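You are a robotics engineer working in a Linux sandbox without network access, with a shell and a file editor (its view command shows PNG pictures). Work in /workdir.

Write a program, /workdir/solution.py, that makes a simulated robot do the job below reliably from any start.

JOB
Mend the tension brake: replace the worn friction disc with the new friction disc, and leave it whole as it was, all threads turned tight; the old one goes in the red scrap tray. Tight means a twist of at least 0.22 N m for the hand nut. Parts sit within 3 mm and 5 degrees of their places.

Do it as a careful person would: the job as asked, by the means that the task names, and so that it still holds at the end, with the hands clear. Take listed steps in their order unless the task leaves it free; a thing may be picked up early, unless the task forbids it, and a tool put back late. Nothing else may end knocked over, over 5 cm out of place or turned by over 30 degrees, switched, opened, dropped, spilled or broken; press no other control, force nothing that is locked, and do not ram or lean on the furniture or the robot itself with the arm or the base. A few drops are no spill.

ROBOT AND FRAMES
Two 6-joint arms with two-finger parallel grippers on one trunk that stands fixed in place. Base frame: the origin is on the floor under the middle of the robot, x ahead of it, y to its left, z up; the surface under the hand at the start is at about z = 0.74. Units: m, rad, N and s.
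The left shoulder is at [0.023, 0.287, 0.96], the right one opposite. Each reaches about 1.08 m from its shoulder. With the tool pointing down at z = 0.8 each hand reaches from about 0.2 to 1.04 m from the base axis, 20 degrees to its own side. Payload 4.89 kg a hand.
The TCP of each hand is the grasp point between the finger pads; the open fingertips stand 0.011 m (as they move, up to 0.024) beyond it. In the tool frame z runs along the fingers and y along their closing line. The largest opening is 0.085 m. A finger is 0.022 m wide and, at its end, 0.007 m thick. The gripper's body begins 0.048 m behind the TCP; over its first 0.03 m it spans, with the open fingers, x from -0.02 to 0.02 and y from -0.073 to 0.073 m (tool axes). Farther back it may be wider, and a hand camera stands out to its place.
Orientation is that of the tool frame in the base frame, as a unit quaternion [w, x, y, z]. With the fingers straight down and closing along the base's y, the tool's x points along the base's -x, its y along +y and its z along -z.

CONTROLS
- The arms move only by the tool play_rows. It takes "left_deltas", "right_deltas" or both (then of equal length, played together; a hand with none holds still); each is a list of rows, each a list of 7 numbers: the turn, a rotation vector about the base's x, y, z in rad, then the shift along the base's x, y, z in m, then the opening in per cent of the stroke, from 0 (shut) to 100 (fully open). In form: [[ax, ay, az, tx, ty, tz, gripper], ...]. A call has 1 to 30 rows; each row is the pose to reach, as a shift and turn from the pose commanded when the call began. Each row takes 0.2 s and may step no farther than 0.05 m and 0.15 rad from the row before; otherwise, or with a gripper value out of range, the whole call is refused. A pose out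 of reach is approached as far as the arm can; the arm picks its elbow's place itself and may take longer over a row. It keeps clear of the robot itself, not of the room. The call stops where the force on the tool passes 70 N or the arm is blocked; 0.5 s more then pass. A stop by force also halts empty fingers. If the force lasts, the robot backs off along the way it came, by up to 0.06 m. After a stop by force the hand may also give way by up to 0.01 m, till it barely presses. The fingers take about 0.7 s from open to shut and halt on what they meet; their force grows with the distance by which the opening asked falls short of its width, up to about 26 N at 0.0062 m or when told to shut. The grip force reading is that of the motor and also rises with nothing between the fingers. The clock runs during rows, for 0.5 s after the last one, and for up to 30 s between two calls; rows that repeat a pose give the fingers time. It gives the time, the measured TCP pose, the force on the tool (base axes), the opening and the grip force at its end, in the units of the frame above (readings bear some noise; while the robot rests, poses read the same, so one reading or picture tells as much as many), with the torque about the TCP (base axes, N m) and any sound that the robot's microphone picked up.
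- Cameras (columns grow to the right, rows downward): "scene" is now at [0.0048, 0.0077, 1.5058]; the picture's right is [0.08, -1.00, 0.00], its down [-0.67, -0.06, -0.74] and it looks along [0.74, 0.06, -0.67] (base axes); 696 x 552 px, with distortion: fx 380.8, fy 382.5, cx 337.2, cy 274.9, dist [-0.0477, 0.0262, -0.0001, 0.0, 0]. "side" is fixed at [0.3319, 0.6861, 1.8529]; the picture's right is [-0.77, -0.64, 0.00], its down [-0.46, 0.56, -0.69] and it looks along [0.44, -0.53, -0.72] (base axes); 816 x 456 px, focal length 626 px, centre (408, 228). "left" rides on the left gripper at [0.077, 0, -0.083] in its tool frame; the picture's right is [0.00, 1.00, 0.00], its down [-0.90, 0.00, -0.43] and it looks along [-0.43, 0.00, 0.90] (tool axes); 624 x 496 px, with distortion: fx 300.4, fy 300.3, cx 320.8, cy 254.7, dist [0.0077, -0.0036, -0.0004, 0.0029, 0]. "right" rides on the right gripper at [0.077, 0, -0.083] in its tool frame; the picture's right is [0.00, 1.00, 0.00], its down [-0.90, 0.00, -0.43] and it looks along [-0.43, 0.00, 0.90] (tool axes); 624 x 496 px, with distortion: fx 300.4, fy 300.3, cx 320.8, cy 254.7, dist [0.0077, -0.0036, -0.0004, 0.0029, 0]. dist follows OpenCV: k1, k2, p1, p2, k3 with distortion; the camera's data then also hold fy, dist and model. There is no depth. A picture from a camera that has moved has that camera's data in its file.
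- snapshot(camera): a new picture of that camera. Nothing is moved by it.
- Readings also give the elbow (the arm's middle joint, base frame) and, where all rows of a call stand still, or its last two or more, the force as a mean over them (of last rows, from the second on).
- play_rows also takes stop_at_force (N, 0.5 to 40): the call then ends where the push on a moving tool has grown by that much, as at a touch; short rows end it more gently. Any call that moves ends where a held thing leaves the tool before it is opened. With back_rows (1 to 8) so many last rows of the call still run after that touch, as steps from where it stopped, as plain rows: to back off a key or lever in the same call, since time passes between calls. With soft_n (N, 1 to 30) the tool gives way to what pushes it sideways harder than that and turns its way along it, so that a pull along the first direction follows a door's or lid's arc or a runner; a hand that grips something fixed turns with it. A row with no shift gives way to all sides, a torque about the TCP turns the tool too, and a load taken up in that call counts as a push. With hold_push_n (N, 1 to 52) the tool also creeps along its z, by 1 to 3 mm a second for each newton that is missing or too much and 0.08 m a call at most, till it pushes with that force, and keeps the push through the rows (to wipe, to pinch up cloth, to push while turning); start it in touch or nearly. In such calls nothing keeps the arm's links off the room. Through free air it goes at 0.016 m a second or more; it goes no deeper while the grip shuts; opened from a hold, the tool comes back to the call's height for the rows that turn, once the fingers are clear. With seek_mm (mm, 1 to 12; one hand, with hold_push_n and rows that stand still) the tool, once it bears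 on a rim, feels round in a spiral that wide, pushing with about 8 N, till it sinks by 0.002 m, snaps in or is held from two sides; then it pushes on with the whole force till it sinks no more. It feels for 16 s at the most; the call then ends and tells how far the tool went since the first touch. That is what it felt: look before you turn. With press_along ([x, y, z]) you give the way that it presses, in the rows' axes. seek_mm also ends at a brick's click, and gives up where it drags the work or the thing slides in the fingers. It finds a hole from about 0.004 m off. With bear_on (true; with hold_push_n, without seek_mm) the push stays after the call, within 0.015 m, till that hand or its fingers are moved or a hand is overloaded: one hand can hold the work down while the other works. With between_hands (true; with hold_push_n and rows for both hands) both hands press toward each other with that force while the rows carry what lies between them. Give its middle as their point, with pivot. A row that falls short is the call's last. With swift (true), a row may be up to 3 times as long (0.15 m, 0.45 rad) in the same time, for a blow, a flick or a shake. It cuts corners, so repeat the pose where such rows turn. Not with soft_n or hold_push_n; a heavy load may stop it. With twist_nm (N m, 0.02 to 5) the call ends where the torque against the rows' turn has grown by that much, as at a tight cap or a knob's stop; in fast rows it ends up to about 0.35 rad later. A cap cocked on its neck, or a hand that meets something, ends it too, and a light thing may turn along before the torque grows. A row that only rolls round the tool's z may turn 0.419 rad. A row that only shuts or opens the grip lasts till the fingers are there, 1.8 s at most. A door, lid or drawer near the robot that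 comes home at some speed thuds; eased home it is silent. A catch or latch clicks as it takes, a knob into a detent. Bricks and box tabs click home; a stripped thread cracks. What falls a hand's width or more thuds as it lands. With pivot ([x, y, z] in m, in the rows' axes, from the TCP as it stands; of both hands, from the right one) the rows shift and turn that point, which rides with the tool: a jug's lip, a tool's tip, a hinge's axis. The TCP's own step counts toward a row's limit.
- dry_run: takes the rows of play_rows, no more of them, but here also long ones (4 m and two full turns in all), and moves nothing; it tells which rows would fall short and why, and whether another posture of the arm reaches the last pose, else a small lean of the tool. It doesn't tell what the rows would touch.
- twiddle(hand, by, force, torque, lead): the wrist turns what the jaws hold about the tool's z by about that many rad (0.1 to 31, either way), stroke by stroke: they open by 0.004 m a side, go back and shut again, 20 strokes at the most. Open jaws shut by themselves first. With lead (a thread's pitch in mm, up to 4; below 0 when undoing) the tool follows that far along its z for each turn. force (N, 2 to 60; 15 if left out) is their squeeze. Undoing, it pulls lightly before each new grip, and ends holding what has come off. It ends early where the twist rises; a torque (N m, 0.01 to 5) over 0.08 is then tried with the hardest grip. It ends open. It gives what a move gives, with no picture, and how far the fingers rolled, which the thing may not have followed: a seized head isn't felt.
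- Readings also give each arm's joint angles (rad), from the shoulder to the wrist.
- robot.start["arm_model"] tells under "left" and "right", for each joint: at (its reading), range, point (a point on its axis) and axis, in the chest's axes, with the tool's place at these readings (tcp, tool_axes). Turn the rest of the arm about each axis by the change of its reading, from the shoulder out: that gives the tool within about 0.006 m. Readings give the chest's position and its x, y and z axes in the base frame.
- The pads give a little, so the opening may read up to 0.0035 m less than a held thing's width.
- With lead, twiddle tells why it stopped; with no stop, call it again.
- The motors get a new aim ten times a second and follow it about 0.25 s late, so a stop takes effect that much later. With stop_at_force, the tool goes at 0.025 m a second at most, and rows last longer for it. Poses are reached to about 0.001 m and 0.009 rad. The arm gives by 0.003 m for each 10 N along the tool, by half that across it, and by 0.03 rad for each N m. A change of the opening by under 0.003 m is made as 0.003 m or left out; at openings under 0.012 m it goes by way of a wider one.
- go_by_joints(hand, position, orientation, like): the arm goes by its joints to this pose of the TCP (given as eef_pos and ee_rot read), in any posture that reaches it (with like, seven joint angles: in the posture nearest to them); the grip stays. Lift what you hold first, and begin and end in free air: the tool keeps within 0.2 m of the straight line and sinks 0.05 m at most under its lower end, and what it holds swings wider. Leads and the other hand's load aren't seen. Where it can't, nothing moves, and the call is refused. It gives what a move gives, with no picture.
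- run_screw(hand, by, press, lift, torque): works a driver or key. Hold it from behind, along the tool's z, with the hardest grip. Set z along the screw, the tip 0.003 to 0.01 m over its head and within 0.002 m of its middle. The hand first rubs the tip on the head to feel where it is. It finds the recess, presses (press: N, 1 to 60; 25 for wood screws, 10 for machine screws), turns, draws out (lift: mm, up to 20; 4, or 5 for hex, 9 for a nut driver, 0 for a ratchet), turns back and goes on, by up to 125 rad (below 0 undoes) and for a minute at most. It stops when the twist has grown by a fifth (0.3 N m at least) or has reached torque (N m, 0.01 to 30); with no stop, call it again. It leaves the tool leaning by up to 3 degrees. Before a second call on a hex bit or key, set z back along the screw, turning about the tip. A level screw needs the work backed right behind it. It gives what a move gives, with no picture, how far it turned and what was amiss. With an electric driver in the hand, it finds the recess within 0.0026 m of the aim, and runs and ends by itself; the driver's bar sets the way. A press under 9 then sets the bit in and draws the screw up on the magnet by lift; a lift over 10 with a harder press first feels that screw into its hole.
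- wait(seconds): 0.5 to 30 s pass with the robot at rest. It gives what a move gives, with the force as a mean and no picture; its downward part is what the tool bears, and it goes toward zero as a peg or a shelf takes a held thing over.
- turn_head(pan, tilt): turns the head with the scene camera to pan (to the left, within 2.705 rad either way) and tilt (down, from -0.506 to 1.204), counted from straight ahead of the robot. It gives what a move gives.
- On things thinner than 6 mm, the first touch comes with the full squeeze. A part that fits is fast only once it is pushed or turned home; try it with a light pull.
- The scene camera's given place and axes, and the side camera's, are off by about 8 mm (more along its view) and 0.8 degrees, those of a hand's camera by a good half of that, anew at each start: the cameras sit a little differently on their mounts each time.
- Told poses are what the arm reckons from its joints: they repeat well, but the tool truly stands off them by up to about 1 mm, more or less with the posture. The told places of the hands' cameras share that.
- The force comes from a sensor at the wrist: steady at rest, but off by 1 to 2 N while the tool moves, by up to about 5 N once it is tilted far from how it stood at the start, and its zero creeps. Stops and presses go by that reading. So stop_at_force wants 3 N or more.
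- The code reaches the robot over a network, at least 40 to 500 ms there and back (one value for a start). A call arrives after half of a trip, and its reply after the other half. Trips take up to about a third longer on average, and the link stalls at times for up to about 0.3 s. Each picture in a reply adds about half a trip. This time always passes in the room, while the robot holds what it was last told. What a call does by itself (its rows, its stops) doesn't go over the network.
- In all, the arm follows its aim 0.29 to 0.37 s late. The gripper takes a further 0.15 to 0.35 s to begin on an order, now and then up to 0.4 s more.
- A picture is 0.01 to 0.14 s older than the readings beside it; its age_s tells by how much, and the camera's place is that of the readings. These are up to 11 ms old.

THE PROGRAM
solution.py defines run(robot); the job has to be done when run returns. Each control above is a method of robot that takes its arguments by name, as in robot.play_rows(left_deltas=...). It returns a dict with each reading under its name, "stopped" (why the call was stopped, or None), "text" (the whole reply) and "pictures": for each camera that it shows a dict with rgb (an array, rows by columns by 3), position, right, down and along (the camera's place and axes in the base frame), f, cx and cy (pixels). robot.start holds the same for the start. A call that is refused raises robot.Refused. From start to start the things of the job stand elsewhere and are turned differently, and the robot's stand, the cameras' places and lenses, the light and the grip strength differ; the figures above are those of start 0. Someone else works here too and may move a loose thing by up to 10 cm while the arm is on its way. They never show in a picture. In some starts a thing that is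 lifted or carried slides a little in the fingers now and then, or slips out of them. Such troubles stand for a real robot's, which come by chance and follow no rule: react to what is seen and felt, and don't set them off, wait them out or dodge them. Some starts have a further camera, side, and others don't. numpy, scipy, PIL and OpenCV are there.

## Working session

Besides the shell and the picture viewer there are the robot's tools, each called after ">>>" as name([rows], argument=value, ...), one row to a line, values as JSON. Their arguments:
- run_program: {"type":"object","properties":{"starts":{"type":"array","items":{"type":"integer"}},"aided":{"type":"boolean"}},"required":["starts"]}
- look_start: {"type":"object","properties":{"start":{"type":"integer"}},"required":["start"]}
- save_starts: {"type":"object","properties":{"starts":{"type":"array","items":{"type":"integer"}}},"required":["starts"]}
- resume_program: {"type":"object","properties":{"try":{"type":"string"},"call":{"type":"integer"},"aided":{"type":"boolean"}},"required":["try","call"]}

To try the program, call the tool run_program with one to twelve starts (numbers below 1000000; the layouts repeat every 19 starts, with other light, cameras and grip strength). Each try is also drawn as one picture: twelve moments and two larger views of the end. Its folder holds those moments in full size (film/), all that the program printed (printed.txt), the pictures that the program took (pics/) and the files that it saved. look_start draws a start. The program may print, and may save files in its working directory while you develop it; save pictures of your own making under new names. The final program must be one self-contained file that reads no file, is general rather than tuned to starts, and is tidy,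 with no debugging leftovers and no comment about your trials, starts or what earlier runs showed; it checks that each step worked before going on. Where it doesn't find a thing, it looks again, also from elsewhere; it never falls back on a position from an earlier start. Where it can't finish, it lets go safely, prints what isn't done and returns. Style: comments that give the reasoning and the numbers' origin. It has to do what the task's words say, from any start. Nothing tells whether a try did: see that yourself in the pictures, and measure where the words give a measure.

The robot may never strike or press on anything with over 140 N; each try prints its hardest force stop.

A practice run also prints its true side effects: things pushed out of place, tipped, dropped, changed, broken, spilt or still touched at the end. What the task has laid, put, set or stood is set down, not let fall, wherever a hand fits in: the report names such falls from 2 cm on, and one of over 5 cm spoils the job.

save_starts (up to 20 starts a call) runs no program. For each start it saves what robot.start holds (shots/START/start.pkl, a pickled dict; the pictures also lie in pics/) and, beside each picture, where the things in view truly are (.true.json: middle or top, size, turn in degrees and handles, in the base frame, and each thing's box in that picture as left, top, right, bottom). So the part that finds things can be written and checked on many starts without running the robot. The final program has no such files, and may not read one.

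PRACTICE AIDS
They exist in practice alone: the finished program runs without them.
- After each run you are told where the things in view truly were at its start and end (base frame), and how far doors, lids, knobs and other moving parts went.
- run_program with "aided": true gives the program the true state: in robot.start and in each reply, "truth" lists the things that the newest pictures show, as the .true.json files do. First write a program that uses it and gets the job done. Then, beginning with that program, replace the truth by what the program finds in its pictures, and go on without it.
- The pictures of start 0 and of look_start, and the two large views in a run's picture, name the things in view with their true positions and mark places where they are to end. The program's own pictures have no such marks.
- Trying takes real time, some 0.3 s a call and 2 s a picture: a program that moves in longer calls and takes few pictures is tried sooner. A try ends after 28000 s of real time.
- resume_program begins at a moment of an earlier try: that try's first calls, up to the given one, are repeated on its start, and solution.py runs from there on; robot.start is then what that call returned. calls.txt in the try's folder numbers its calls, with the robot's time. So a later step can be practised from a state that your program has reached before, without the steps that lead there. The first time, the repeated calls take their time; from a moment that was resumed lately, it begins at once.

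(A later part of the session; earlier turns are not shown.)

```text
    ['time_s: 677.4', 'left_eef_pos: [0.7797, -0.0499, 0.913]', 'left_ee_rot: [0.0, 0.976, 0.219, -0.001]', 'left_contact_force: [-3.7, -1.3, 3.7]', 'left_wrist_torque: [-0.04, -0.03, 0.05]', 'left_finger_gap: 0.0411', 'left_grasp_force: 24.2', "left joints allow a turn about the tool's z of: [0.698, -5.236]"]
    ['time_s: 745.5', 'left_eef_pos: [0.78, -0.0497, 0.9089]', 'left_ee_rot: [0.0, 0.999, 0.047, -0.004]', 'left_contact_force: [0.4, -0.1, 0.4]', 'left_mean force: [0.3, -0.08, 0.49]', 'left_wrist_torque: [0.02, 0.02, 0.01]', 'left_finger_gap: 0.0612', 'left_grasp_force: 0.1', 'fingers rolled: 16.057', 'strokes: 6']
    ['time_s: 821.5', 'left_eef_pos: [0.7795, -0.0499, 0.9061]', 'left_ee_rot: [-0.007, 0.174, 0.985, 0.004]', 'left_contact_force: [0.6, 0.0, 0.6]', 'left_mean force: [1.08, -0.29, 0.4]', 'left_wrist_torque: [0.03, 0.05, 0.0]', 'left_finger_gap: 0.0612', 'left_grasp_force: 0.2', 'fingers rolled: 13.806', 'strokes: 7', 'stopped: the twist at the wrist rose to the torque asked for']
l 823.5 p[ 0.7798 -0.05    0.9659] err[ 0.3 -0.1 -0.2] f[0.7 0.3 0. ] gap 0.0639   
l 825.0 p[ 0.7801 -0.05    0.9659] err[ 0.6 -0.1 -0.2] f[-0.2 -0.2  0.8] gap 0.0639   
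    MOVED hand nut [ 0.779 -0.051  0.916] [ 0.78  -0.05   0.889] 0 41.0
l 830.1 p[0.5002 0.5    1.0495] err[ 0.2  0.  -0.5] f[ 1.  -0.6  0.3] gap 0.0639

start 11: the program ran to its end; ended at 289 s after 29 calls; force stops 0; side effects: none; picture: runs/009_start11/film.png
truly, at the start (base frame, m): new friction disc middle [0.788, 0.291, 0.766], turned -9.0 degrees; brake drum middle [0.78, 0.0, 0.804], turned -90.0 degrees; pressure plate middle [0.78, -0.024, 0.827], turned -90.0 degrees; brake spring middle [0.78, 0.0, 0.851], turned -90.0 degrees; thrust collar middle [0.78, 0.0, 0.872], turned -90.0 degrees; hand nut middle [0.78, 0.0, 0.889], turned -90.0 degrees; red scrap tray top [0.87, -0.3, 0.745], turned -90.0 degrees
truly, at the end (base frame, m): new friction disc middle [0.788, 0.291, 0.766], turned -9.0 degrees; brake drum middle [0.78, 0.0, 0.804], turned -90.0 degrees; pressure plate middle [0.78, -0.024, 0.827], turned -90.0 degrees; brake spring middle [0.78, 0.0, 0.851], turned -90.0 degrees; thrust collar middle [0.78, 0.0, 0.872], turned -90.0 degrees; hand nut middle [0.78, 0.0, 0.898], turned -177.0 degrees; red scrap tray top [0.87, -0.3, 0.745], turned -90.0 degrees; leaflet middle [1.079, -0.035, 0.873], turned -82.0 degrees; disc peg middle [0.788, 0.291, 0.758], turned -99.0 degrees; scrap tray middle [0.87, -0.3, 0.757], turned -90.0 degrees
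ap 0.0851   
l 5.5 p[ 0.7197 -0.0002  1.0301] err[-0.3 -0.2  0.1] f[ 0.2 -0.3 -0.2] gap 0.0851   
l 7.2 p[0.7797 0.0005 0.9605] err[-0.3  0.5  0.5] f[0.  0.1 0.2] gap 0.0851   
l 10.5 p[0.7798 0.0003 0.9595] err[-0.2  0.3 -0.5] f[0.5 0.1 0. ] gap 0.0851   
l 16.0 p[ 0.7799 -0.0005  0.9602] err[-0.1 -0.5  0.2] f[ 0.1  0.  -0.1] gap 0.0851   
l 19.3 p[ 0.7797 -0.0004  0.9602] err[-0.3 -0.4  0.2] f[ 0.2 -0.3  0. ] gap 0.0851   
l 21.4 p[0.6954 0.0003 0.9402] err[0.4 0.3 0.2] f[ 3.  -0.3  0.9] gap 0.0851   
l 23.3 p[0.7798 0.0001 0.9605] err[-0.2  0.1  0.5] f[0.3 0.2 0.2] gap 0.0851   
l 24.9 p[0.7798 0.0001 0.9404] err[-0.2  0.1  0.4] f[0.4 0.  0.4] gap 0.0591   
l 26.4 p[0.7799 0.     0.9057] err[-0.1  0.   0.2] f[ 0.3 -0.1  0. ] gap 0.0591   
l 28.8 p[0.7799 0.0002 0.9059] err[-0.1  0.2  0.4] f[ 1.2 -1.5  0.3] gap 0.0412   
    ['time_s: 101.7', 'left_eef_pos: [0.7803, -0.0001, 0.91]', 'left_ee_rot: [-0.003, 0.904, -0.428, -0.002]', 'left_contact_force: [0.1, 0.2, 0.1]', 'left_mean force: [0.11, 0.07, 0.04]', 'left_wrist_torque: [0.0, 0.03, 0.0]', 'left_finger_gap: 0.0612', 'left_grasp_force: 0.1', 'fingers rolled: -14.835', 'strokes: 6']
    ['time_s: 169.4', 'left_eef_pos: [0.7802, 0.0002, 0.9142]', 'left_ee_rot: [0.006, 0.903, -0.43, -0.006]', 'left_contact_force: [0.5, 0.3, -0.2]', 'left_mean force: [0.54, 0.1, -0.29]', 'left_wrist_torque: [-0.02, 0.07, -0.01]', 'left_finger_gap: 0.0612', 'left_grasp_force: 0.0', 'fingers rolled: -12.566', 'strokes: 5']
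    ['time_s: 234.1', 'left_eef_pos: [0.7803, -0.0001, 0.9165]', 'left_ee_rot: [0.003, 0.905, -0.426, -0.003]', 'left_contact_force: [0.3, -0.4, 0.2]', 'left_mean force: [0.39, -0.16, 0.1]', 'left_wrist_torque: [0.06, 0.06, 0.0]', 'left_finger_gap: 0.0612', 'left_grasp_force: 0.1', 'fingers rolled: -9.442', 'strokes: 6']
    ['time_s: 283.7', 'left_eef_pos: [0.7792, 0.0004, 0.9174]', 'left_ee_rot: [-0.002, 0.216, 0.976, 0.0]', 'left_contact_force: [0.2, -0.1, -0.3]', 'left_mean force: [0.44, 0.16, -0.18]', 'left_wrist_torque: [0.02, 0.03, 0.01]', 'left_finger_gap: 0.0621', 'left_grasp_force: 0.0', 'fingers rolled: -3.176', 'strokes: 5', 'stopped: it turns too hard, or the strokes slip, at about 0.66 N m']
ABORT nut
    MOVED hand nut [0.78  0.    0.889] [0.78  0.    0.898] 0 -177.0
l 288.6 p[0.7596 0.0007 1.0116] err[-0.4  0.7 11.6] f[ 0.7  0.  -0.2] gap 0.0   
   NOW {'name': 'hand nut', 'centre': [0.78, 0.0, 0.898], 'size': [0.041, 0.041, 0.022], 'yaw': -177.0, 'tilt': 0, 'foot_top_z': [0.887, 0.909]}

start 12: the program ran to its end; ended at 774 s after 233 calls; force stops 0; side effects: none; picture: runs/009_start12/film.png
truly, at the start (base frame, m): new friction disc middle [0.81, 0.197, 0.766], turned -8.0 degrees; brake drum middle [0.78, 0.05, 0.804], turned -90.0 degrees; pressure plate middle [0.78, 0.026, 0.827], turned -90.0 degrees; brake spring middle [0.78, 0.05, 0.851], turned -90.0 degrees; thrust collar middle [0.78, 0.05, 0.872], turned -90.0 degrees; hand nut middle [0.78, 0.05, 0.889], turned -90.0 degrees; red scrap tray top [0.87, -0.25, 0.745], turned -90.0 degrees
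truly, at the end (base frame, m): new friction disc middle [0.78, 0.05, 0.784], turned -7.0 degrees; brake drum middle [0.78, 0.05, 0.804], turned -90.0 degrees; pressure plate middle [0.78, 0.026, 0.827], turned -90.0 degrees; brake spring middle [0.78, 0.05, 0.851], turned -90.0 degrees; thrust collar middle [0.78, 0.05, 0.872], turned -90.0 degrees; hand nut middle [0.78, 0.05, 0.889], turned -18.0 degrees; worn friction disc middle [0.869, -0.25, 0.749], turned -90.0 degrees; red scrap tray top [0.87, -0.25, 0.745], turned -90.0 degrees
 597.2 p[0.54   0.25   0.8376] err[0.  0.  0.1] f[ 0.1 -0.9  0.4] gap 0.0593   
l 599.5 p[0.5403 0.25   0.8077] err[0.3 0.  0.2] f[-0.7 -0.4  0.5] gap 0.0593   
l 601.2 p[0.54   0.2497 0.7677] err[ 0.  -0.3  0.2] f[-0.3 -0.3  0.1] gap 0.0593   
l 604.2 p[0.5398 0.2497 0.7677] err[-0.2 -0.3  0.2] f[-0.4  0.  -0.1] gap 0.041   
l 607.1 p[0.5395 0.25   0.9329] err[-0.5  0.   0.4] f[-0.4 -0.3 -0.3] gap 0.041 hand nut in tool [-0.5  0.1 16.9] tilt 0 yaw 61.0 at [0.54, 0.25, 0.916]  
l 610.0 p[0.7796 0.0501 0.9321] err[-0.4  0.1 -0.4] f[-0.3  0.  -0.8] gap 0.041 hand nut in tool [-0.4  0.  17.1] tilt 0 yaw 61.0 at [0.78, 0.05, 0.915]  
   offset [0. 0. 0.]
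l 612.0 p[0.7801 0.0504 0.9201] err[0.1 0.4 0.6] f[-0.3 -0.3 -0.5] gap 0.041 hand nut in tool [-0.9 -0.3 17.1] tilt 0 yaw 61.0 at [0.781, 0.05, 0.903]  
    ['time_s: 614.2', 'left_eef_pos: [0.7798, 0.0501, 0.9149]', 'left_ee_rot: [0.001, -0.002, 1.0, -0.004]', 'left_contact_force: [-0.9, -0.3, 4.4]', 'left_mean force: [-0.91, -0.39, 2.4]', 'left_wrist_torque: [0.07, 0.05, -0.03]', 'left_finger_gap: 0.041', 'left_grasp_force: 33.9', "left joints allow a turn about the tool's z of: [3.316, -2.618]"]
    ['time_s: 617.1', 'left_eef_pos: [0.7805, 0.0499, 0.9143]', 'left_ee_rot: [-0.003, 0.976, 0.22, -0.002]', 'left_contact_force: [-1.4, -0.2, 4.1]', 'left_wrist_torque: [0.06, 0.01, 0.01]', 'left_finger_gap: 0.041', 'left_grasp_force: 33.0', "left joints allow a turn about the tool's z of: [0.524, -5.411]"]
    ['time_s: 685.1', 'left_eef_pos: [0.7795, 0.05, 0.9107]', 'left_ee_rot: [0.007, 0.99, 0.139, 0.003]', 'left_contact_force: [-0.2, -0.1, 0.3]', 'left_mean force: [-0.07, 0.0, 0.09]', 'left_wrist_torque: [0.0, -0.06, 0.0]', 'left_finger_gap: 0.0608', 'left_grasp_force: 0.1', 'fingers rolled: 15.882', 'strokes: 6']
    ['time_s: 763.6', 'left_eef_pos: [0.78, 0.0499, 0.9069]', 'left_ee_rot: [0.009, 0.187, 0.982, -0.007]', 'left_contact_force: [-0.8, -0.5, -0.2]', 'left_mean force: [-0.65, -0.4, 0.05]', 'left_wrist_torque: [0.08, -0.15, -0.01]', 'left_finger_gap: 0.0608', 'left_grasp_force: 0.0', 'fingers rolled: 13.806', 'strokes: 7', 'stopped: the twist at the wrist rose to the torque asked for']
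l 765.9 p[0.7798 0.0501 0.9668] err[-0.2  0.2 -0.1] f[-0.3 -0.3  0. ] gap 0.0638   
l 767.8 p[0.7799 0.0499 0.9667] err[-0.1  0.  -0.2] f[-0.3 -0.3 -0.1] gap 0.0638   
    MOVED hand nut [0.78  0.05  0.915] [0.78  0.05  0.889] 0 -18.0
l 772.9 p[0.4997 0.4999 1.0501] err[-0.3 -0.1  0.1] f[-0.1 -0.3  0.3] gap 0.0638
```

```bash
cd /workdir; ls runs
```

```text
002_start8
003_start8
004_start8
005_start8
006_start8
007_start8
008_start0
008_start1
008_start2
008_start3
009_start0
009_start1
009_start10
009_start11
009_start12
009_start2
009_start3
009_start4
009_start5
009_start6
009_start7
009_start9
```

```bash
cd /workdir; cat > dev/an1.py <<'E'
import re,sys,glob,numpy as np
for d in sys.argv[1:]:
    print('==',d); last=None; seen=set()
    for l in open(d+'/printed.txt'):
        if 'MOVED' in l:
            v=[np.array(x.split(),float) for x in re.findall(r'\[([^\]]*)\]',l)]
            if abs(v[0][2]-v[1][2])<0.01: print('   t',t,l.strip())
        if 'heard' in l or 'since the first' in l: print('   ',l.strip()[:60],re.findall(r"(heard[^']*|went since[^']*)",l))
        m=re.match(r'[lr] ([\d.]+) p\[([^\]]*)\]',l)
        if m: t=m.group(1); P=m.group(2)
        m=re.search(r'gap ([\d.]+) (.*) in tool \[([^\]]*)\] tilt (\d+) yaw (\S+)',l)
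        if m:
            cur=(m.group(2),np.array(m.group(3).split(),float),int(m.group(4)))
            if last and last[0]==cur[0] and (np.linalg.norm(last[1]-cur[1])>1.7 or abs(last[2]-cur[2])>1): print('   slide t',t,P,cur[0],last[1],cur[1],'tilt',last[2],cur[2])
            elif (not last or last[0]!=cur[0]) and cur[2]>1: print('   tilted t',t,cur)
            last=cur
        elif l[:2] in('l ','r '): last=None
E
python3 dev/an1.py runs/009_start*; for s in 0 1 2 3 4 5 6 7 9 10 11 12; do echo $s $(grep -o "fingers rolled: -[0-9.]*\|'strokes: [0-9]*\|stopped: it [a-z]* [a-z]*" runs/009_start$s/printed.txt | sed 's/fingers rolled: //; s/.strokes: /s/' | head -13| tr '\n' ' ') $(grep -o "grasp_force: [1-9][0-9.]*" runs/009_start$s/printed.txt | head -1); done
```

```text
== runs/009_start0
   t 451.0 MOVED brake spring [ 0.54  -0.05   0.756] [ 0.599 -0.103  0.756] 0 -86.0
== runs/009_start1
   tilted t 258.7 ('hand nut', array([-0.4, -0.2, 19.8]), 2)
   t 438.1 MOVED brake drum [0.681 0.23  0.755] [0.661 0.28  0.755] 0 -88.0
== runs/009_start10
   slide t 496.5  0.8099 -0.35    0.9302 worn friction disc [ 4.5 -0.2  8. ] [ 5.8 -1.   7.1] tilt 0 0
   t 654.9 MOVED hand nut [0.54  0.15  0.751] [0.463 0.182 0.751] 0 109.0
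== runs/009_start11
   t 28.8 MOVED hand nut [0.78  0.    0.889] [0.78  0.    0.898] 0 -177.0
== runs/009_start12
   tilted t 264.5 ('hand nut', array([-0. , -0.3, 19.3]), 2)
== runs/009_start2
   tilted t 223.5 ('hand nut', array([-0. ,  0.1, 18.3]), 2)
   slide t 421.1 0.8808 0.1503 0.9128 pressure plate [  0.5 -24.1  25. ] [  0.9 -24.3  25.8] tilt 0 2
   slide t 424.7 0.8809 0.1496 0.8523 pressure plate [  0.9 -24.3  25.8] [ -0.  -23.5  25.3] tilt 2 0
== runs/009_start3
   t 376.6 MOVED brake drum [0.63  0.18  0.755] [0.674 0.122 0.755] 0 -91.0
== runs/009_start4
== runs/009_start5
== runs/009_start6
== runs/009_start7
   t 36.4 MOVED hand nut [0.83  0.15  0.889] [0.83  0.15  0.898] 0 91.0
== runs/009_start9
0 -14.835 s6 -12.566 s5 -6.283 s3 stopped: it has come s6 s7 grasp_force: 25.6
1 -15.01 s6 -12.566 s5 -7.627 s5 -4.887 s3 stopped: it has come s6 s7 grasp_force: 26.7
2 -15.01 s6 -12.566 s5 -9.425 s4 stopped: it has come s6 s7 grasp_force: 31.7
3 -11.711 s6 -12.566 s5 -9.425 s4 stopped: it has come s6 s7 grasp_force: 30.5
4 -11.711 s6 -12.566 s5 -9.425 s4 stopped: it has come grasp_force: 40.0
5 -14.835 s6 -12.566 s5 -9.442 s6 -4.136 s5 stopped: it has come s6 s7 grasp_force: 31.3
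6 -11.711 s6 -12.566 s5 -9.425 s4 stopped: it has come s6 s7 grasp_force: 41.1
7 -15.01 s6 -12.566 s5 -7.278 s5 -1.955 s5 stopped: it turns too
9 -14.835 s6 -12.566 s5 -10.821 s8 -4.887 s3 stopped: it has come s6 s7 grasp_force: 31.4
10 -14.835 s6 -12.566 s5 -9.442 s6 -6.178 s6 -5.131 s6 stopped: it has come s6 s7 grasp_force: 24.5
11 -14.835 s6 -12.566 s5 -9.442 s6 -3.176 s5 stopped: it turns too
12 -11.711 s6 -12.566 s5 -10.734 s6 -1.92 s2 stopped: it has come s6 s7 grasp_force: 33.5
```

```bash
cd /workdir; ls; ls dev runs; cat dev/base0.py; cat dev/e7.py
```

```text
dev
pics
runs
shots
solution.py
start0
summ.py
v
dev:
an1.py
base0.py
cam.py
e1.py
e2.py
e3.py
e4.py
e5.py
e6.py
e7.py
mont.py

runs:
002_start8
003_start8
004_start8
005_start8
006_start8
007_start8
008_start0
008_start1
008_start2
008_start3
009_start0
009_start1
009_start10
009_start11
009_start12
009_start2
009_start3
009_start4
009_start5
009_start6
009_start7
009_start9
import numpy as np, cv2, pickle
from scipy.spatial.transform import Rotation as Rot
np.set_printoptions(precision=4, suppress=True, linewidth=160)
def quat2R(q): return Rot.from_quat([q[1],q[2],q[3],q[0]]).as_matrix()
def R2quat(R):
    q=Rot.from_matrix(R).as_quat(); return [q[3],q[0],q[1],q[2]]
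def rv(v): return Rot.from_rotvec(v).as_matrix()
DOWN=np.diag([-1.,1.,-1.])
def toolR(az,tilt,roll=0.):
    """tool leaning by tilt (deg) so that it points toward azimuth az; roll 0: camera under/behind"""
    return rv([0,0,np.radians(az)])@rv([0,-np.radians(tilt),0])@DOWN@rv([0,0,np.radians(roll)])
class Hand:
    def __init__(s,robot,name):
        s.robot=robot; s.n=name; s.r=robot.start; s.grip=min(100.,s.gap/0.085*100)
    @property
    def p(s): return np.array(s.r[s.n+'_eef_pos'])
    @property
    def R(s): return quat2R(s.r[s.n+'_ee_rot'])
    @property
    def f(s): return np.array(s.r[s.n+'_contact_force'])
    @property
    def tq(s): return np.array(s.r[s.n+'_wrist_torque'])
    @property
    def gap(s): return s.r[s.n+'_finger_gap']
    @property
    def q(s): return np.array(s.r[s.n+'_joint angles'])
    def rows(s,rows,**k):
        s.r=s.robot.play_rows(**{s.n+'_deltas':[list(map(float,r)) for r in rows]},**k)
        return s.r
    def show(s,tag=''):
        print(tag,s.n,'t',s.r['time_s'],'p',s.p,'f',s.f,'tq',s.tq,'gap',s.gap,'gf',s.r[s.n+'_grasp_force'],'stop',s.r['stopped'])
    def move(s,p=None,R=None,grip=None,step=0.04,astep=0.13,hold=0,**k):
        if grip is not None: s.grip=grip
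        p=s.p if p is None else np.array(p,float); R=s.R if R is None else R
        while True:
            d=p-s.p; w=Rot.from_matrix(R@s.R.T).as_rotvec()
            n=int(max(1,np.ceil(np.linalg.norm(d)/step),np.ceil(np.linalg.norm(w)/astep)))
            m=min(n,30-hold)
            rows=[[*(w*(i+1)/n),*(d*(i+1)/n),s.grip] for i in range(m)]
            rows+= [rows[-1]]*hold
            s.rows(rows,**k)
            if m==n or s.r['stopped']: return s.r
    def joints(s,p,R,like=None):
        k={} if like is None else {'like':list(map(float,like))}
        s.r=s.robot.go_by_joints(hand=s.n,position=list(map(float,p)),orientation=list(map(float,R2quat(R))),**k); return s.r
    def snap(s,cam=None):
        cam=cam or s.n
        return s.robot.snapshot(camera=cam)['pictures'][cam]
def truth(r): return {t['name']:t for t in (r['truth']['things'] if isinstance(r['truth'],dict) else r['truth'])}
CAMP=np.array([0.077,0,-0.083]); CAMA=np.array([-0.43,0,0.903])
def lookpose(target,R,dist):
    return np.array(target)-R@(CAMP+CAMA*dist)
def pt(r,*names):
    T=truth(r)
    for n in T:
        if not names or any(k in n for k in names): print('   T',n,T[n].get('centre'),T[n].get('size'),T[n].get('yaw'),T[n].get('tilt'),T[n].get('foot_top_z'))
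def tipz(g): return 0.011+np.sqrt(0.0575**2-(0.037-(0.085-g)/2)**2)-0.044
def pc(g): return min(100,g/0.085*100)
def go(H,p,R=None,**k):
    H.move(p,R,**k); return H.move(p,R,hold=1)
def txt(r,h='left'):
    print('   ',[l for l in r['text'].split('\n') if not l.startswith(('right' if h=='left' else 'left','chest','head',h+'_joint',h+'_elbow'))])
class H2(Hand):
    """tracks the commanded pose"""
    def __init__(s,robot,name):
        super().__init__(robot,name); s.sync(); s.held=None
    def sync(s): s.cp,s.cR=s.p,s.R
    def move(s,p=None,R=None,grip=None,step=0.035,astep=0.13,hold=0,**k):
        if grip is not None: s.grip=grip
        p=s.cp if p is None else np.array(p,float); R=s.cR if R is None else R
        while True:
            d=p-s.cp; w=Rot.from_matrix(R@s.cR.T).as_rotvec()
            n=int(max(1,np.ceil(np.linalg.norm(d)/step),np.ceil(np.linalg.norm(w)/astep)))
            m=min(n,30-hold)
            rows=[[*(w*(i+1)/n),*(d*(i+1)/n),s.grip] for i in range(m)]
            rows+= [rows[-1]]*hold
            s.rows(rows,**k)
            extra=[l for l in s.r['text'].split('\n') if not l.startswith(('left_','right_','chest','head','time_s','left joints','right joints'))]
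            if s.r['stopped']:
                if 'line' in s.r['stopped']:
                    t=(s.p-s.cp)@d/max(d@d,1e-12); s.cp=s.cp+t*d; s.cR=rv(w*t)@s.cR
                else: s.sync()
            else: s.cp=s.cp+d*m/n; s.cR=rv(w*m/n)@s.cR
            msg=''
            if s.held:
                t=truth(s.r).get(s.held)
                if t: msg=f"{s.held} in tool {(s.R.T@(np.array(t['centre'])-s.p)*1e3).round(1)} tilt {t['tilt']} yaw {t['yaw']} at {t['centre']}"
            print(f"{s.n[0]} {s.r['time_s']:.1f} p{s.p} err{((s.p-s.cp)*1e3).round(1)} f{s.f} gap {s.gap} {msg} {[e[:130] for e in extra if 'as much as was asked' not in e] or ''} {'STOP' if s.r['stopped'] else ''}")
            if s.r['stopped'] and 'as much as was asked' not in s.r['stopped']: raise Abort(s.r['stopped'])
            if s.held and s.gap<0.012: raise Abort('empty')
            if m==n or s.r['stopped']: return s.r
class Abort(Exception): pass
LOG=[]
def run(robot):
    L=H2(robot,'left'); Q=H2(robot,'right')
    T=truth(robot.start); last={}
    def snap(H,tag,cam=None):
        cam=cam or H.n
        r=robot.snapshot(camera=cam); T.update(truth(r)); c=dict(r['pictures'][cam]); 
        c['rgb']=cv2.imencode('.png',c['rgb'])[1]
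        LOG.append(dict(tag=tag,cam=cam,pic=c,truth=truth(r),p=H.p,R=H.R,gap=H.gap,t=H.r['time_s']))
        for n,t in truth(r).items():
            q=np.array(t.get('centre',t.get('top')))
            if n in last and n!=H.held and np.linalg.norm(q-last[n])>0.002: print('    MOVED',n,last[n],q,t.get('tilt'),t['yaw'])
            last[n]=q
    def pos(n):
        t=T[n]; c=np.array(t['centre'])
        if n=='pressure plate': a=np.radians(t['yaw']); c=c-0.024*np.array([np.cos(a),np.sin(a),0])
        return c
    c=pos('hand nut')*[1,1,0]
    V=toolR(0,0); N=toolR(0,40)
    # name: diameter gripped, foot z, tool, TCP from the foot's centre
    P={'hand nut':(0.041,0.878,V,np.array([0,0,0.005+tipz(0.041)])),
       'thrust collar':(0.034,0.867,V,np.array([0,0,0.002+tipz(0.034)])),
       'brake spring':(0.022,0.835,V,np.array([0,0,0.008+tipz(0.022)])),
       'pressure plate':(0.030,0.819,V,np.array([0,0,0.0095+tipz(0.03)])),
       'brake drum':(0.038,0.789,N,np.array([0,0,0.025])-N@[0.005,0,0.015]),
       'worn friction disc':(0.056,0.780,N,np.array([0,0,0.0045])-N@[0.005,0,0.008]),
       'new friction disc':(0.056,0.780,N,np.array([0,0,0.0045])-N@[0.005,0,0.008])}
    spot={'hand nut':c+[-0.24,0.20,0.74],'thrust collar':c+[-0.24,0.10,0.74],'brake spring':c+[-0.24,0.0,0.74],'pressure plate':c+[-0.15,-0.06,0.74],'brake drum':c+[-0.15,0.13,0.74]}
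    def carry_ok(H): return H.gap>0.01 and not H.r['stopped']
    try:
        Q.move([0.42,-0.55,1.1])
        snap(L,'scene','scene')
        L.move(c+[-0.06,0,1.03],V); snap(L,'survey')
        for a in (0,-80,80,0):
            L.move(c+[0,0,0.96],toolR(a,0),hold=1); snap(L,'calib')
        L.move(c+[-0.085,0,0.94],toolR(0,35),hold=1); snap(L,'calib')
        L.move(c+[0,0,0.96],V)
        def grip(H,n,p):
            H.move(grip=0,hold=2); H.held=n; snap(H,'gripped '+n)
        def off(H,n):
            d,foot,R,o=P[n]; p=c+[0,0,foot]+o
            if R is N:
                H.move(p+[-0.06,0,0.14],R,grip=pc(d+0.015)); H.move(p-0.05*R[:,2]); snap(H,'before '+n)
            else:
                H.move(c+[0,0,0.94],R,grip=pc(d+0.018)); snap(H,'before '+n)
            H.move(p,step=0.015); grip(H,n,p)
            if n=='hand nut':
                for i in range(6):
                    H.r=robot.twiddle(hand='left',by=-31,force=40,lead=-1.75); txt(H.r)
                    if H.r['stopped']: break
                if 'come off' not in str(H.r['stopped']): raise Abort('nut')
                H.sync(); H.grip=0; H.move(H.cp+[0,0,0.02]); H.move(c+[0,0,0.905]+o,R)
            else: H.move(c+[0,0,0.90]+o,step=0.012)
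            snap(H,'lifted '+n)
        def put(H,n,s):
            d,foot,R,o=P[n]; p=s+o
            H.move([p[0],p[1],H.cp[2]]); H.move(p+[0,0,0.008]); snap(H,'lowered '+n)
            H.move(p-[0,0,0.004],step=0.002,stop_at_force=4); H.held=None; last.pop(n,0)
            H.move(grip=pc(d+0.016)); snap(H,'released '+n)
            H.move(H.cp+[0,0,0.10]); snap(H,'parked '+n)
        def take(H,n):
            d,foot,R,o=P[n]
            for i in range(3):
                t=T[n]; s=pos(n); s[2]=t['foot_top_z'][0]
                if t['tilt']>10: print('TILTED',n,t); return False
                H.move([*(s+o)[:2],max(H.cp[2],0.93)],R if R is N else toolR(t['yaw']+90,0) if n=='pressure plate' else V,grip=pc(d+0.018))
                H.move(s+o+([-0.03,0,0.09] if R is N else [0,0,0.07])); snap(H,'over '+n)
                if np.linalg.norm(pos(n)[:2]-s[:2])>0.003: continue
                H.move(s+o+[0,0,0.04]); H.move(s+o,step=0.015); snap(H,'at '+n)
                if np.linalg.norm(pos(n)[:2]-s[:2])>0.003: H.move(s+o+[0,0,0.07]); continue
                grip(H,n,s+o); return True
        def on(H,n):
            d,foot,R,o=P[n]
            H.move([*H.cp[:2],0.905+o[2]]); H.move(c+[0,0,0.905]+o,R); snap(H,'aim '+n)
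            if H.gap<0.01: return False
            e=(pos(n)-c)*[1,1,0]; print('   offset',e)
            p=c+o-e; H.move(p+[0,0,0.892]); 
            if n=='hand nut':
                H.rows([[0,0,0,0,0,0,0]]*5,hold_push_n=5); txt(H.r)
                H.rows([[0,0,-0.3*(i+1),0,0,0,0] for i in range(9)],hold_push_n=5,twist_nm=0.15); txt(H.r)
                for i in range(5):
                    H.r=robot.twiddle(hand='left',by=31,force=30,lead=1.75,torque=0.35); txt(H.r)
                    if H.r['stopped']: break
                H.sync(); H.held=None; H.move(H.cp+[0,0,0.06],grip=75); H.move(R=V); snap(H,'done '+n); return True
            H.move(p+[0,0,0.880],step=0.002,stop_at_force=10)
            if H.r['stopped']:
                H.rows([[0,0,0,0,0,0,0]]*5,hold_push_n=8,seek_mm=5,press_along=[0,0,-1]); txt(H.r); H.sync(); p=H.cp*[1,1,0]+[0,0,o[2]]
            H.move(p+[0,0,foot-0.003],step=0.005,stop_at_force=8); H.held=None; last.pop(n,0)
            H.move(grip=pc(d+0.015))
            if R is N: H.move(H.cp-0.06*R[:,2]); snap(H,'done '+n); H.move([*H.cp[:2],0.95])
            else: H.move(c+[0,0,0.94]); snap(H,'done '+n)
            return True
        order=['hand nut','thrust collar','brake spring','pressure plate','brake drum']
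        for n in order:
            off(L,n); put(L,n,spot[n]); L.move([*L.cp[:2],0.95])
        L.move([0.5,0.5,1.05],V); snap(L,'scene','scene')
        Q.move([0.6,-0.3,1.0],N)
        off(Q,'worn friction disc')
        s=np.array(T['red scrap tray']['top']); Q.move([s[0]-0.06,s[1],0.93]); snap(Q,'tray'); s=np.array(T['red scrap tray']['top'])
        put(Q,'worn friction disc',s+[0,0,0.006]); Q.move([*Q.cp[:2],1.0]); Q.move([0.42,-0.55,1.1],V)
        snap(L,'scene','scene')
        for n in ['new friction disc']+order[::-1]:
            if not (take(L,n) and on(L,n)): print('FAILED',n); break
        L.move([0.5,0.5,1.05],V); snap(L,'scene','scene')
    except Abort as e:
        print('ABORT',e)
        for H in (L,Q):
            if H.held:
                n=H.held; H.held=None; robot.wait(seconds=2); snap(H,'aftermath'); snap(H,'aftermath','scene')
                try:
                    H.move([H.cp[0]-0.02,H.cp[1],max(1.0,H.cp[2])],V); snap(H,'aftermath')
                except Abort: pass
                print('   NOW',T.get(n))
    finally:
        pickle.dump(LOG,open('log.pkl','wb'))
```

```bash
cd /workdir; cat dev/cam.py dev/mont.py dev/an1.py; ls runs/009_start7 runs/009_start7/pics | head -80; cat runs/009_start7/calls.txt | head -60
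```

```text
import json, numpy as np, cv2
from PIL import Image
def load(path):
    d=json.load(open(path.replace('.png','.json')))
    for k in ('position','right','down','along'): d[k]=np.array(d[k])
    d['rgb']=np.array(Image.open(path).convert('RGB')); return d
def proj(c,P):
    P=np.asarray(P,float)-c['position']; z=P@c['along']; x=P@c['right']/z; y=P@c['down']/z
    k1,k2,p1,p2,k3=c.get('dist',[0]*5); r=x*x+y*y; s=1+k1*r+k2*r*r+k3*r**3
    return np.stack([c['cx']+c['f']*(x*s+2*p1*x*y+p2*(r+2*x*x)), c['cy']+c.get('fy',c['f'])*(y*s+p1*(r+2*y*y)+2*p2*x*y)],-1)
def rect(c,o,u,v,ur,vr,res,grid=0.01):
    us=np.arange(ur[0],ur[1],res); vs=np.arange(vr[1],vr[0],-res)
    P=np.asarray(o)+us[None,:,None]*np.asarray(u)+vs[:,None,None]*np.asarray(v)
    m=proj(c,P).astype(np.float32); im=cv2.remap(c['rgb'],m[...,0],m[...,1],cv2.INTER_CUBIC)
    im=(255*(im/255.)**0.7).astype(np.uint8)
    if grid:
        ov=im.copy()
        for g in np.arange(np.ceil(ur[0]/grid)*grid,ur[1],grid):
            x=int(round((g-ur[0])/res)); cv2.line(ov,(x,0),(x,im.shape[0]),(0,255,255),1); cv2.putText(im,'%.0f'%(g*1e3),(x+1,10),0,0.35,(255,255,0))
        for g in np.arange(np.ceil(vr[0]/grid)*grid,vr[1],grid):
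            y=int(round((vr[1]-g)/res)); cv2.line(ov,(0,y),(im.shape[1],y),(0,255,255),1); cv2.putText(im,'%.0f'%(g*1e3),(1,y-1),0,0.35,(255,255,0))
        im=cv2.addWeighted(im,0.75,ov,0.25,0)
    return im
import sys
from PIL import Image, ImageDraw
# mont.py out cols scale files... (file may carry :l,t,r,b)
out,cols,sc=sys.argv[1],int(sys.argv[2]),float(sys.argv[3]); ims=[]
for f in sys.argv[4:]:
    box=None
    if ':' in f: f,b=f.split(':'); box=tuple(map(int,b.split(',')))
    im=Image.open(f).convert('RGB')
    if box: im=im.crop(box)
    im=im.resize((int(im.width*sc),int(im.height*sc)),Image.LANCZOS)
    ImageDraw.Draw(im).text((3,3),'/'.join(f.split('/')[-3:]),fill=(255,255,0))
    ims.append(im)
w=max(i.width for i in ims);h=max(i.height for i in ims)
M=Image.new('RGB',(w*cols,h*((len(ims)+cols-1)//cols)))
for k,i in enumerate(ims): M.paste(i,(w*(k%cols),h*(k//cols)))
M.save(out)
import re,sys,glob,numpy as np
for d in sys.argv[1:]:
    print('==',d); last=None; seen=set()
    for l in open(d+'/printed.txt'):
        if 'MOVED' in l:
            v=[np.array(x.split(),float) for x in re.findall(r'\[([^\]]*)\]',l)]
            if abs(v[0][2]-v[1][2])<0.01: print('   t',t,l.strip())
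        if 'heard' in l or 'since the first' in l: print('   ',l.strip()[:60],re.findall(r"(heard[^']*|went since[^']*)",l))
        m=re.match(r'[lr] ([\d.]+) p\[([^\]]*)\]',l)
        if m: t=m.group(1); P=m.group(2)
        m=re.search(r'gap ([\d.]+) (.*) in tool \[([^\]]*)\] tilt (\d+) yaw (\S+)',l)
        if m:
            cur=(m.group(2),np.array(m.group(3).split(),float),int(m.group(4)))
            if last and last[0]==cur[0] and (np.linalg.norm(last[1]-cur[1])>1.7 or abs(last[2]-cur[2])>1): print('   slide t',t,P,cur[0],last[1],cur[1],'tilt',last[2],cur[2])
            elif (not last or last[0]!=cur[0]) and cur[2]>1: print('   tilted t',t,cur)
            last=cur
        elif l[:2] in('l ','r '): last=None
runs/009_start7:
calls.txt
film
film.png
log.pkl
pics
printed.txt
solution.py

runs/009_start7/pics:
000_left.json
000_left.png
000_right.json
000_right.png
000_scene.json
000_scene.png
000_side.json
000_side.png
002_scene.json
002_scene.png
004_left.json
004_left.png
007_left.json
007_left.png
009_left.json
009_left.png
012_left.json
012_left.png
014_left.json
014_left.png
017_left.json
017_left.png
020_left.json
020_left.png
024_left.json
024_left.png
034_left.json
034_left.png
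035_scene.json
035_scene.png
037_left.json
037_left.png
1 3.5 s play_rows
2 3.9 s snapshot
3 7.3 s play_rows
4 7.7 s snapshot
5 9.9 s play_rows
6 10.3 s snapshot
7 14.0 s play_rows
8 14.4 s snapshot
9 20.3 s play_rows
10 20.7 s snapshot
11 24.5 s play_rows
12 24.8 s snapshot
13 27.3 s play_rows
14 27.7 s snapshot
15 30.0 s play_rows
16 31.9 s play_rows
17 32.3 s snapshot
18 34.2 s play_rows
19 36.4 s play_rows
20 36.8 s snapshot
21 110.3 s twiddle
22 179.0 s twiddle
23 242.8 s twiddle
24 284.0 s twiddle
25 287.0 s wait
26 287.3 s snapshot
27 288.0 s snapshot
28 290.6 s play_rows
29 291.0 s snapshot
```

View /workdir/start0/pics/000_scene.png

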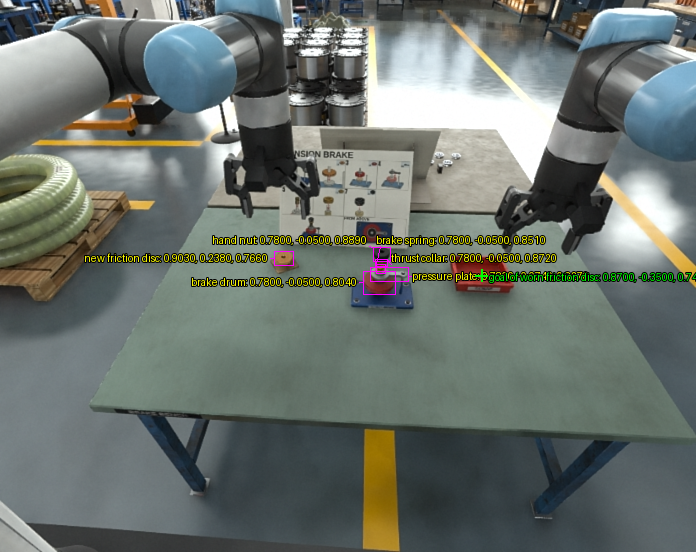

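```bash
cd /workdir; cut -c1-700 runs/009_start7/printed.txt | tail -22; echo; cut -c1-700 runs/009_start11/printed.txt | tail -14
```

```text
r 3.5 p[ 0.4192 -0.55    1.1   ] err[-0.8  0.   0. ] f[0.3 0.2 0.5] gap 0.0853   
l 7.3 p[0.7701 0.1496 1.0299] err[ 0.1 -0.4 -0.1] f[0.2 0.4 0.1] gap 0.0853   
l 9.9 p[0.83   0.15   0.9602] err[0.  0.  0.2] f[0.2 0.5 0.6] gap 0.0853   
l 14.0 p[0.8298 0.15   0.9603] err[-0.2  0.   0.3] f[ 0.1 -0.1  0.1] gap 0.0853   
l 20.3 p[0.8299 0.1499 0.96  ] err[-0.1 -0.1  0. ] f[0.2 0.4 0. ] gap 0.0853   
l 24.5 p[0.8299 0.1498 0.9603] err[-0.1 -0.2  0.3] f[0.2 0.2 0. ] gap 0.0853   
l 27.3 p[0.7449 0.1504 0.9399] err[-0.1  0.4 -0.1] f[ 0.2 -0.7 -0.5] gap 0.0853   
l 30.0 p[0.8296 0.1497 0.9605] err[-0.4 -0.3  0.5] f[-0.2  0.2 -0.4] gap 0.0853   
l 31.9 p[0.8299 0.1499 0.9406] err[-0.1 -0.1  0.6] f[ 0.2 -0.2  0.3] gap 0.0592   
l 34.2 p[0.8297 0.1499 0.9058] err[-0.3 -0.1  0.3] f[0.5 0.  0.1] gap 0.0592   
l 36.4 p[0.8296 0.15   0.9058] err[-0.4  0.   0.3] f[1.1 2.2 0.5] gap 0.0413   
    ['time_s: 110.3', 'left_eef_pos: [0.8294, 0.1504, 0.91]', 'left_ee_rot: [-0.005, 0.94, -0.341, -0.003]', 'left_contact_force: [0.2, -0.1, 0.0]', 'left_mean force: [0.06, -0.13, -0.14]', 'left_wrist_torque: [0.04, 0.02, 0.02]', 'left_finger_gap: 0.0612', 'left_grasp_force: 0.1', 'fingers rolled: -15.01', 'strokes: 6']
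    ['time_s: 179.0', 'left_eef_pos: [0.8301, 0.1502, 0.914]', 'left_ee_rot: [0.004, 0.94, -0.341, -0.008]', 'left_contact_force: [-0.1, 0.2, 0.2]', 'left_mean force: [-0.15, 0.2, 0.21]', 'left_wrist_torque: [-0.01, -0.03, 0.01]', 'left_finger_gap: 0.0612', 'left_grasp_force: 0.0', 'fingers rolled: -12.566', 'strokes: 5']
    ['time_s: 242.8', 'left_eef_pos: [0.83, 0.1498, 0.9167]', 'left_ee_rot: [-0.01, -0.272, 0.962, -0.003]', 'left_contact_force: [0.0, 0.1, 0.6]', 'left_mean force: [0.11, 0.31, 0.57]', 'left_wrist_torque: [0.01, 0.0, 0.01]', 'left_finger_gap: 0.0612', 'left_grasp_force: 0.0', 'fingers rolled: -7.278', 'strokes: 5']
    ['time_s: 284.0', 'left_eef_pos: [0.8304, 0.15, 0.9171]', 'left_ee_rot: [-0.003, 0.083, 0.997, -0.006]', 'left_contact_force: [0.6, 0.3, 0.5]', 'left_mean force: [0.58, 0.3, 0.41]', 'left_wrist_torque: [-0.02, 0.09, -0.01]', 'left_finger_gap: 0.0608', 'left_grasp_force: 0.2', 'fingers rolled: -1.955', 'strokes: 5', 'stopped: it turns too hard, or the strokes slip, at about 0.86 N m']
ABORT nut
    MOVED hand nut [0.83  0.15  0.889] [0.83  0.15  0.898] 0 91.0
l 290.6 p[0.8102 0.1501 1.0117] err[ 0.2  0.1 11.7] f[0.  0.1 0. ] gap 0.0   
   NOW {'name': 'hand nut', 'centre': [0.83, 0.15, 0.898], 'size': [0.041, 0.041, 0.022], 'yaw': 91.0, 'tilt': 0, 'foot_top_z': [0.887, 0.909]}

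l 19.3 p[ 0.7797 -0.0004  0.9602] err[-0.3 -0.4  0.2] f[ 0.2 -0.3  0. ] gap 0.0851   
l 21.4 p[0.6954 0.0003 0.9402] err[0.4 0.3 0.2] f[ 3.  -0.3  0.9] gap 0.0851   
l 23.3 p[0.7798 0.0001 0.9605] err[-0.2  0.1  0.5] f[0.3 0.2 0.2] gap 0.0851   
l 24.9 p[0.7798 0.0001 0.9404] err[-0.2  0.1  0.4] f[0.4 0.  0.4] gap 0.0591   
l 26.4 p[0.7799 0.     0.9057] err[-0.1  0.   0.2] f[ 0.3 -0.1  0. ] gap 0.0591   
l 28.8 p[0.7799 0.0002 0.9059] err[-0.1  0.2  0.4] f[ 1.2 -1.5  0.3] gap 0.0412   
    ['time_s: 101.7', 'left_eef_pos: [0.7803, -0.0001, 0.91]', 'left_ee_rot: [-0.003, 0.904, -0.428, -0.002]', 'left_contact_force: [0.1, 0.2, 0.1]', 'left_mean force: [0.11, 0.07, 0.04]', 'left_wrist_torque: [0.0, 0.03, 0.0]', 'left_finger_gap: 0.0612', 'left_grasp_force: 0.1', 'fingers rolled: -14.835', 'strokes: 6']
    ['time_s: 169.4', 'left_eef_pos: [0.7802, 0.0002, 0.9142]', 'left_ee_rot: [0.006, 0.903, -0.43, -0.006]', 'left_contact_force: [0.5, 0.3, -0.2]', 'left_mean force: [0.54, 0.1, -0.29]', 'left_wrist_torque: [-0.02, 0.07, -0.01]', 'left_finger_gap: 0.0612', 'left_grasp_force: 0.0', 'fingers rolled: -12.566', 'strokes: 5']
    ['time_s: 234.1', 'left_eef_pos: [0.7803, -0.0001, 0.9165]', 'left_ee_rot: [0.003, 0.905, -0.426, -0.003]', 'left_contact_force: [0.3, -0.4, 0.2]', 'left_mean force: [0.39, -0.16, 0.1]', 'left_wrist_torque: [0.06, 0.06, 0.0]', 'left_finger_gap: 0.0612', 'left_grasp_force: 0.1', 'fingers rolled: -9.442', 'strokes: 6']
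    ['time_s: 283.7', 'left_eef_pos: [0.7792, 0.0004, 0.9174]', 'left_ee_rot: [-0.002, 0.216, 0.976, 0.0]', 'left_contact_force: [0.2, -0.1, -0.3]', 'left_mean force: [0.44, 0.16, -0.18]', 'left_wrist_torque: [0.02, 0.03, 0.01]', 'left_finger_gap: 0.0621', 'left_grasp_force: 0.0', 'fingers rolled: -3.176', 'strokes: 5', 'stopped: it turns too hard, or the strokes slip, at about 0.66 N m']
ABORT nut
    MOVED hand nut [0.78  0.    0.889] [0.78  0.    0.898] 0 -177.0
l 288.6 p[0.7596 0.0007 1.0116] err[-0.4  0.7 11.6] f[ 0.7  0.  -0.2] gap 0.0   
   NOW {'name': 'hand nut', 'centre': [0.78, 0.0, 0.898], 'size': [0.041, 0.041, 0.022], 'yaw': -177.0, 'tilt': 0, 'foot_top_z': [0.887, 0.909]}
```

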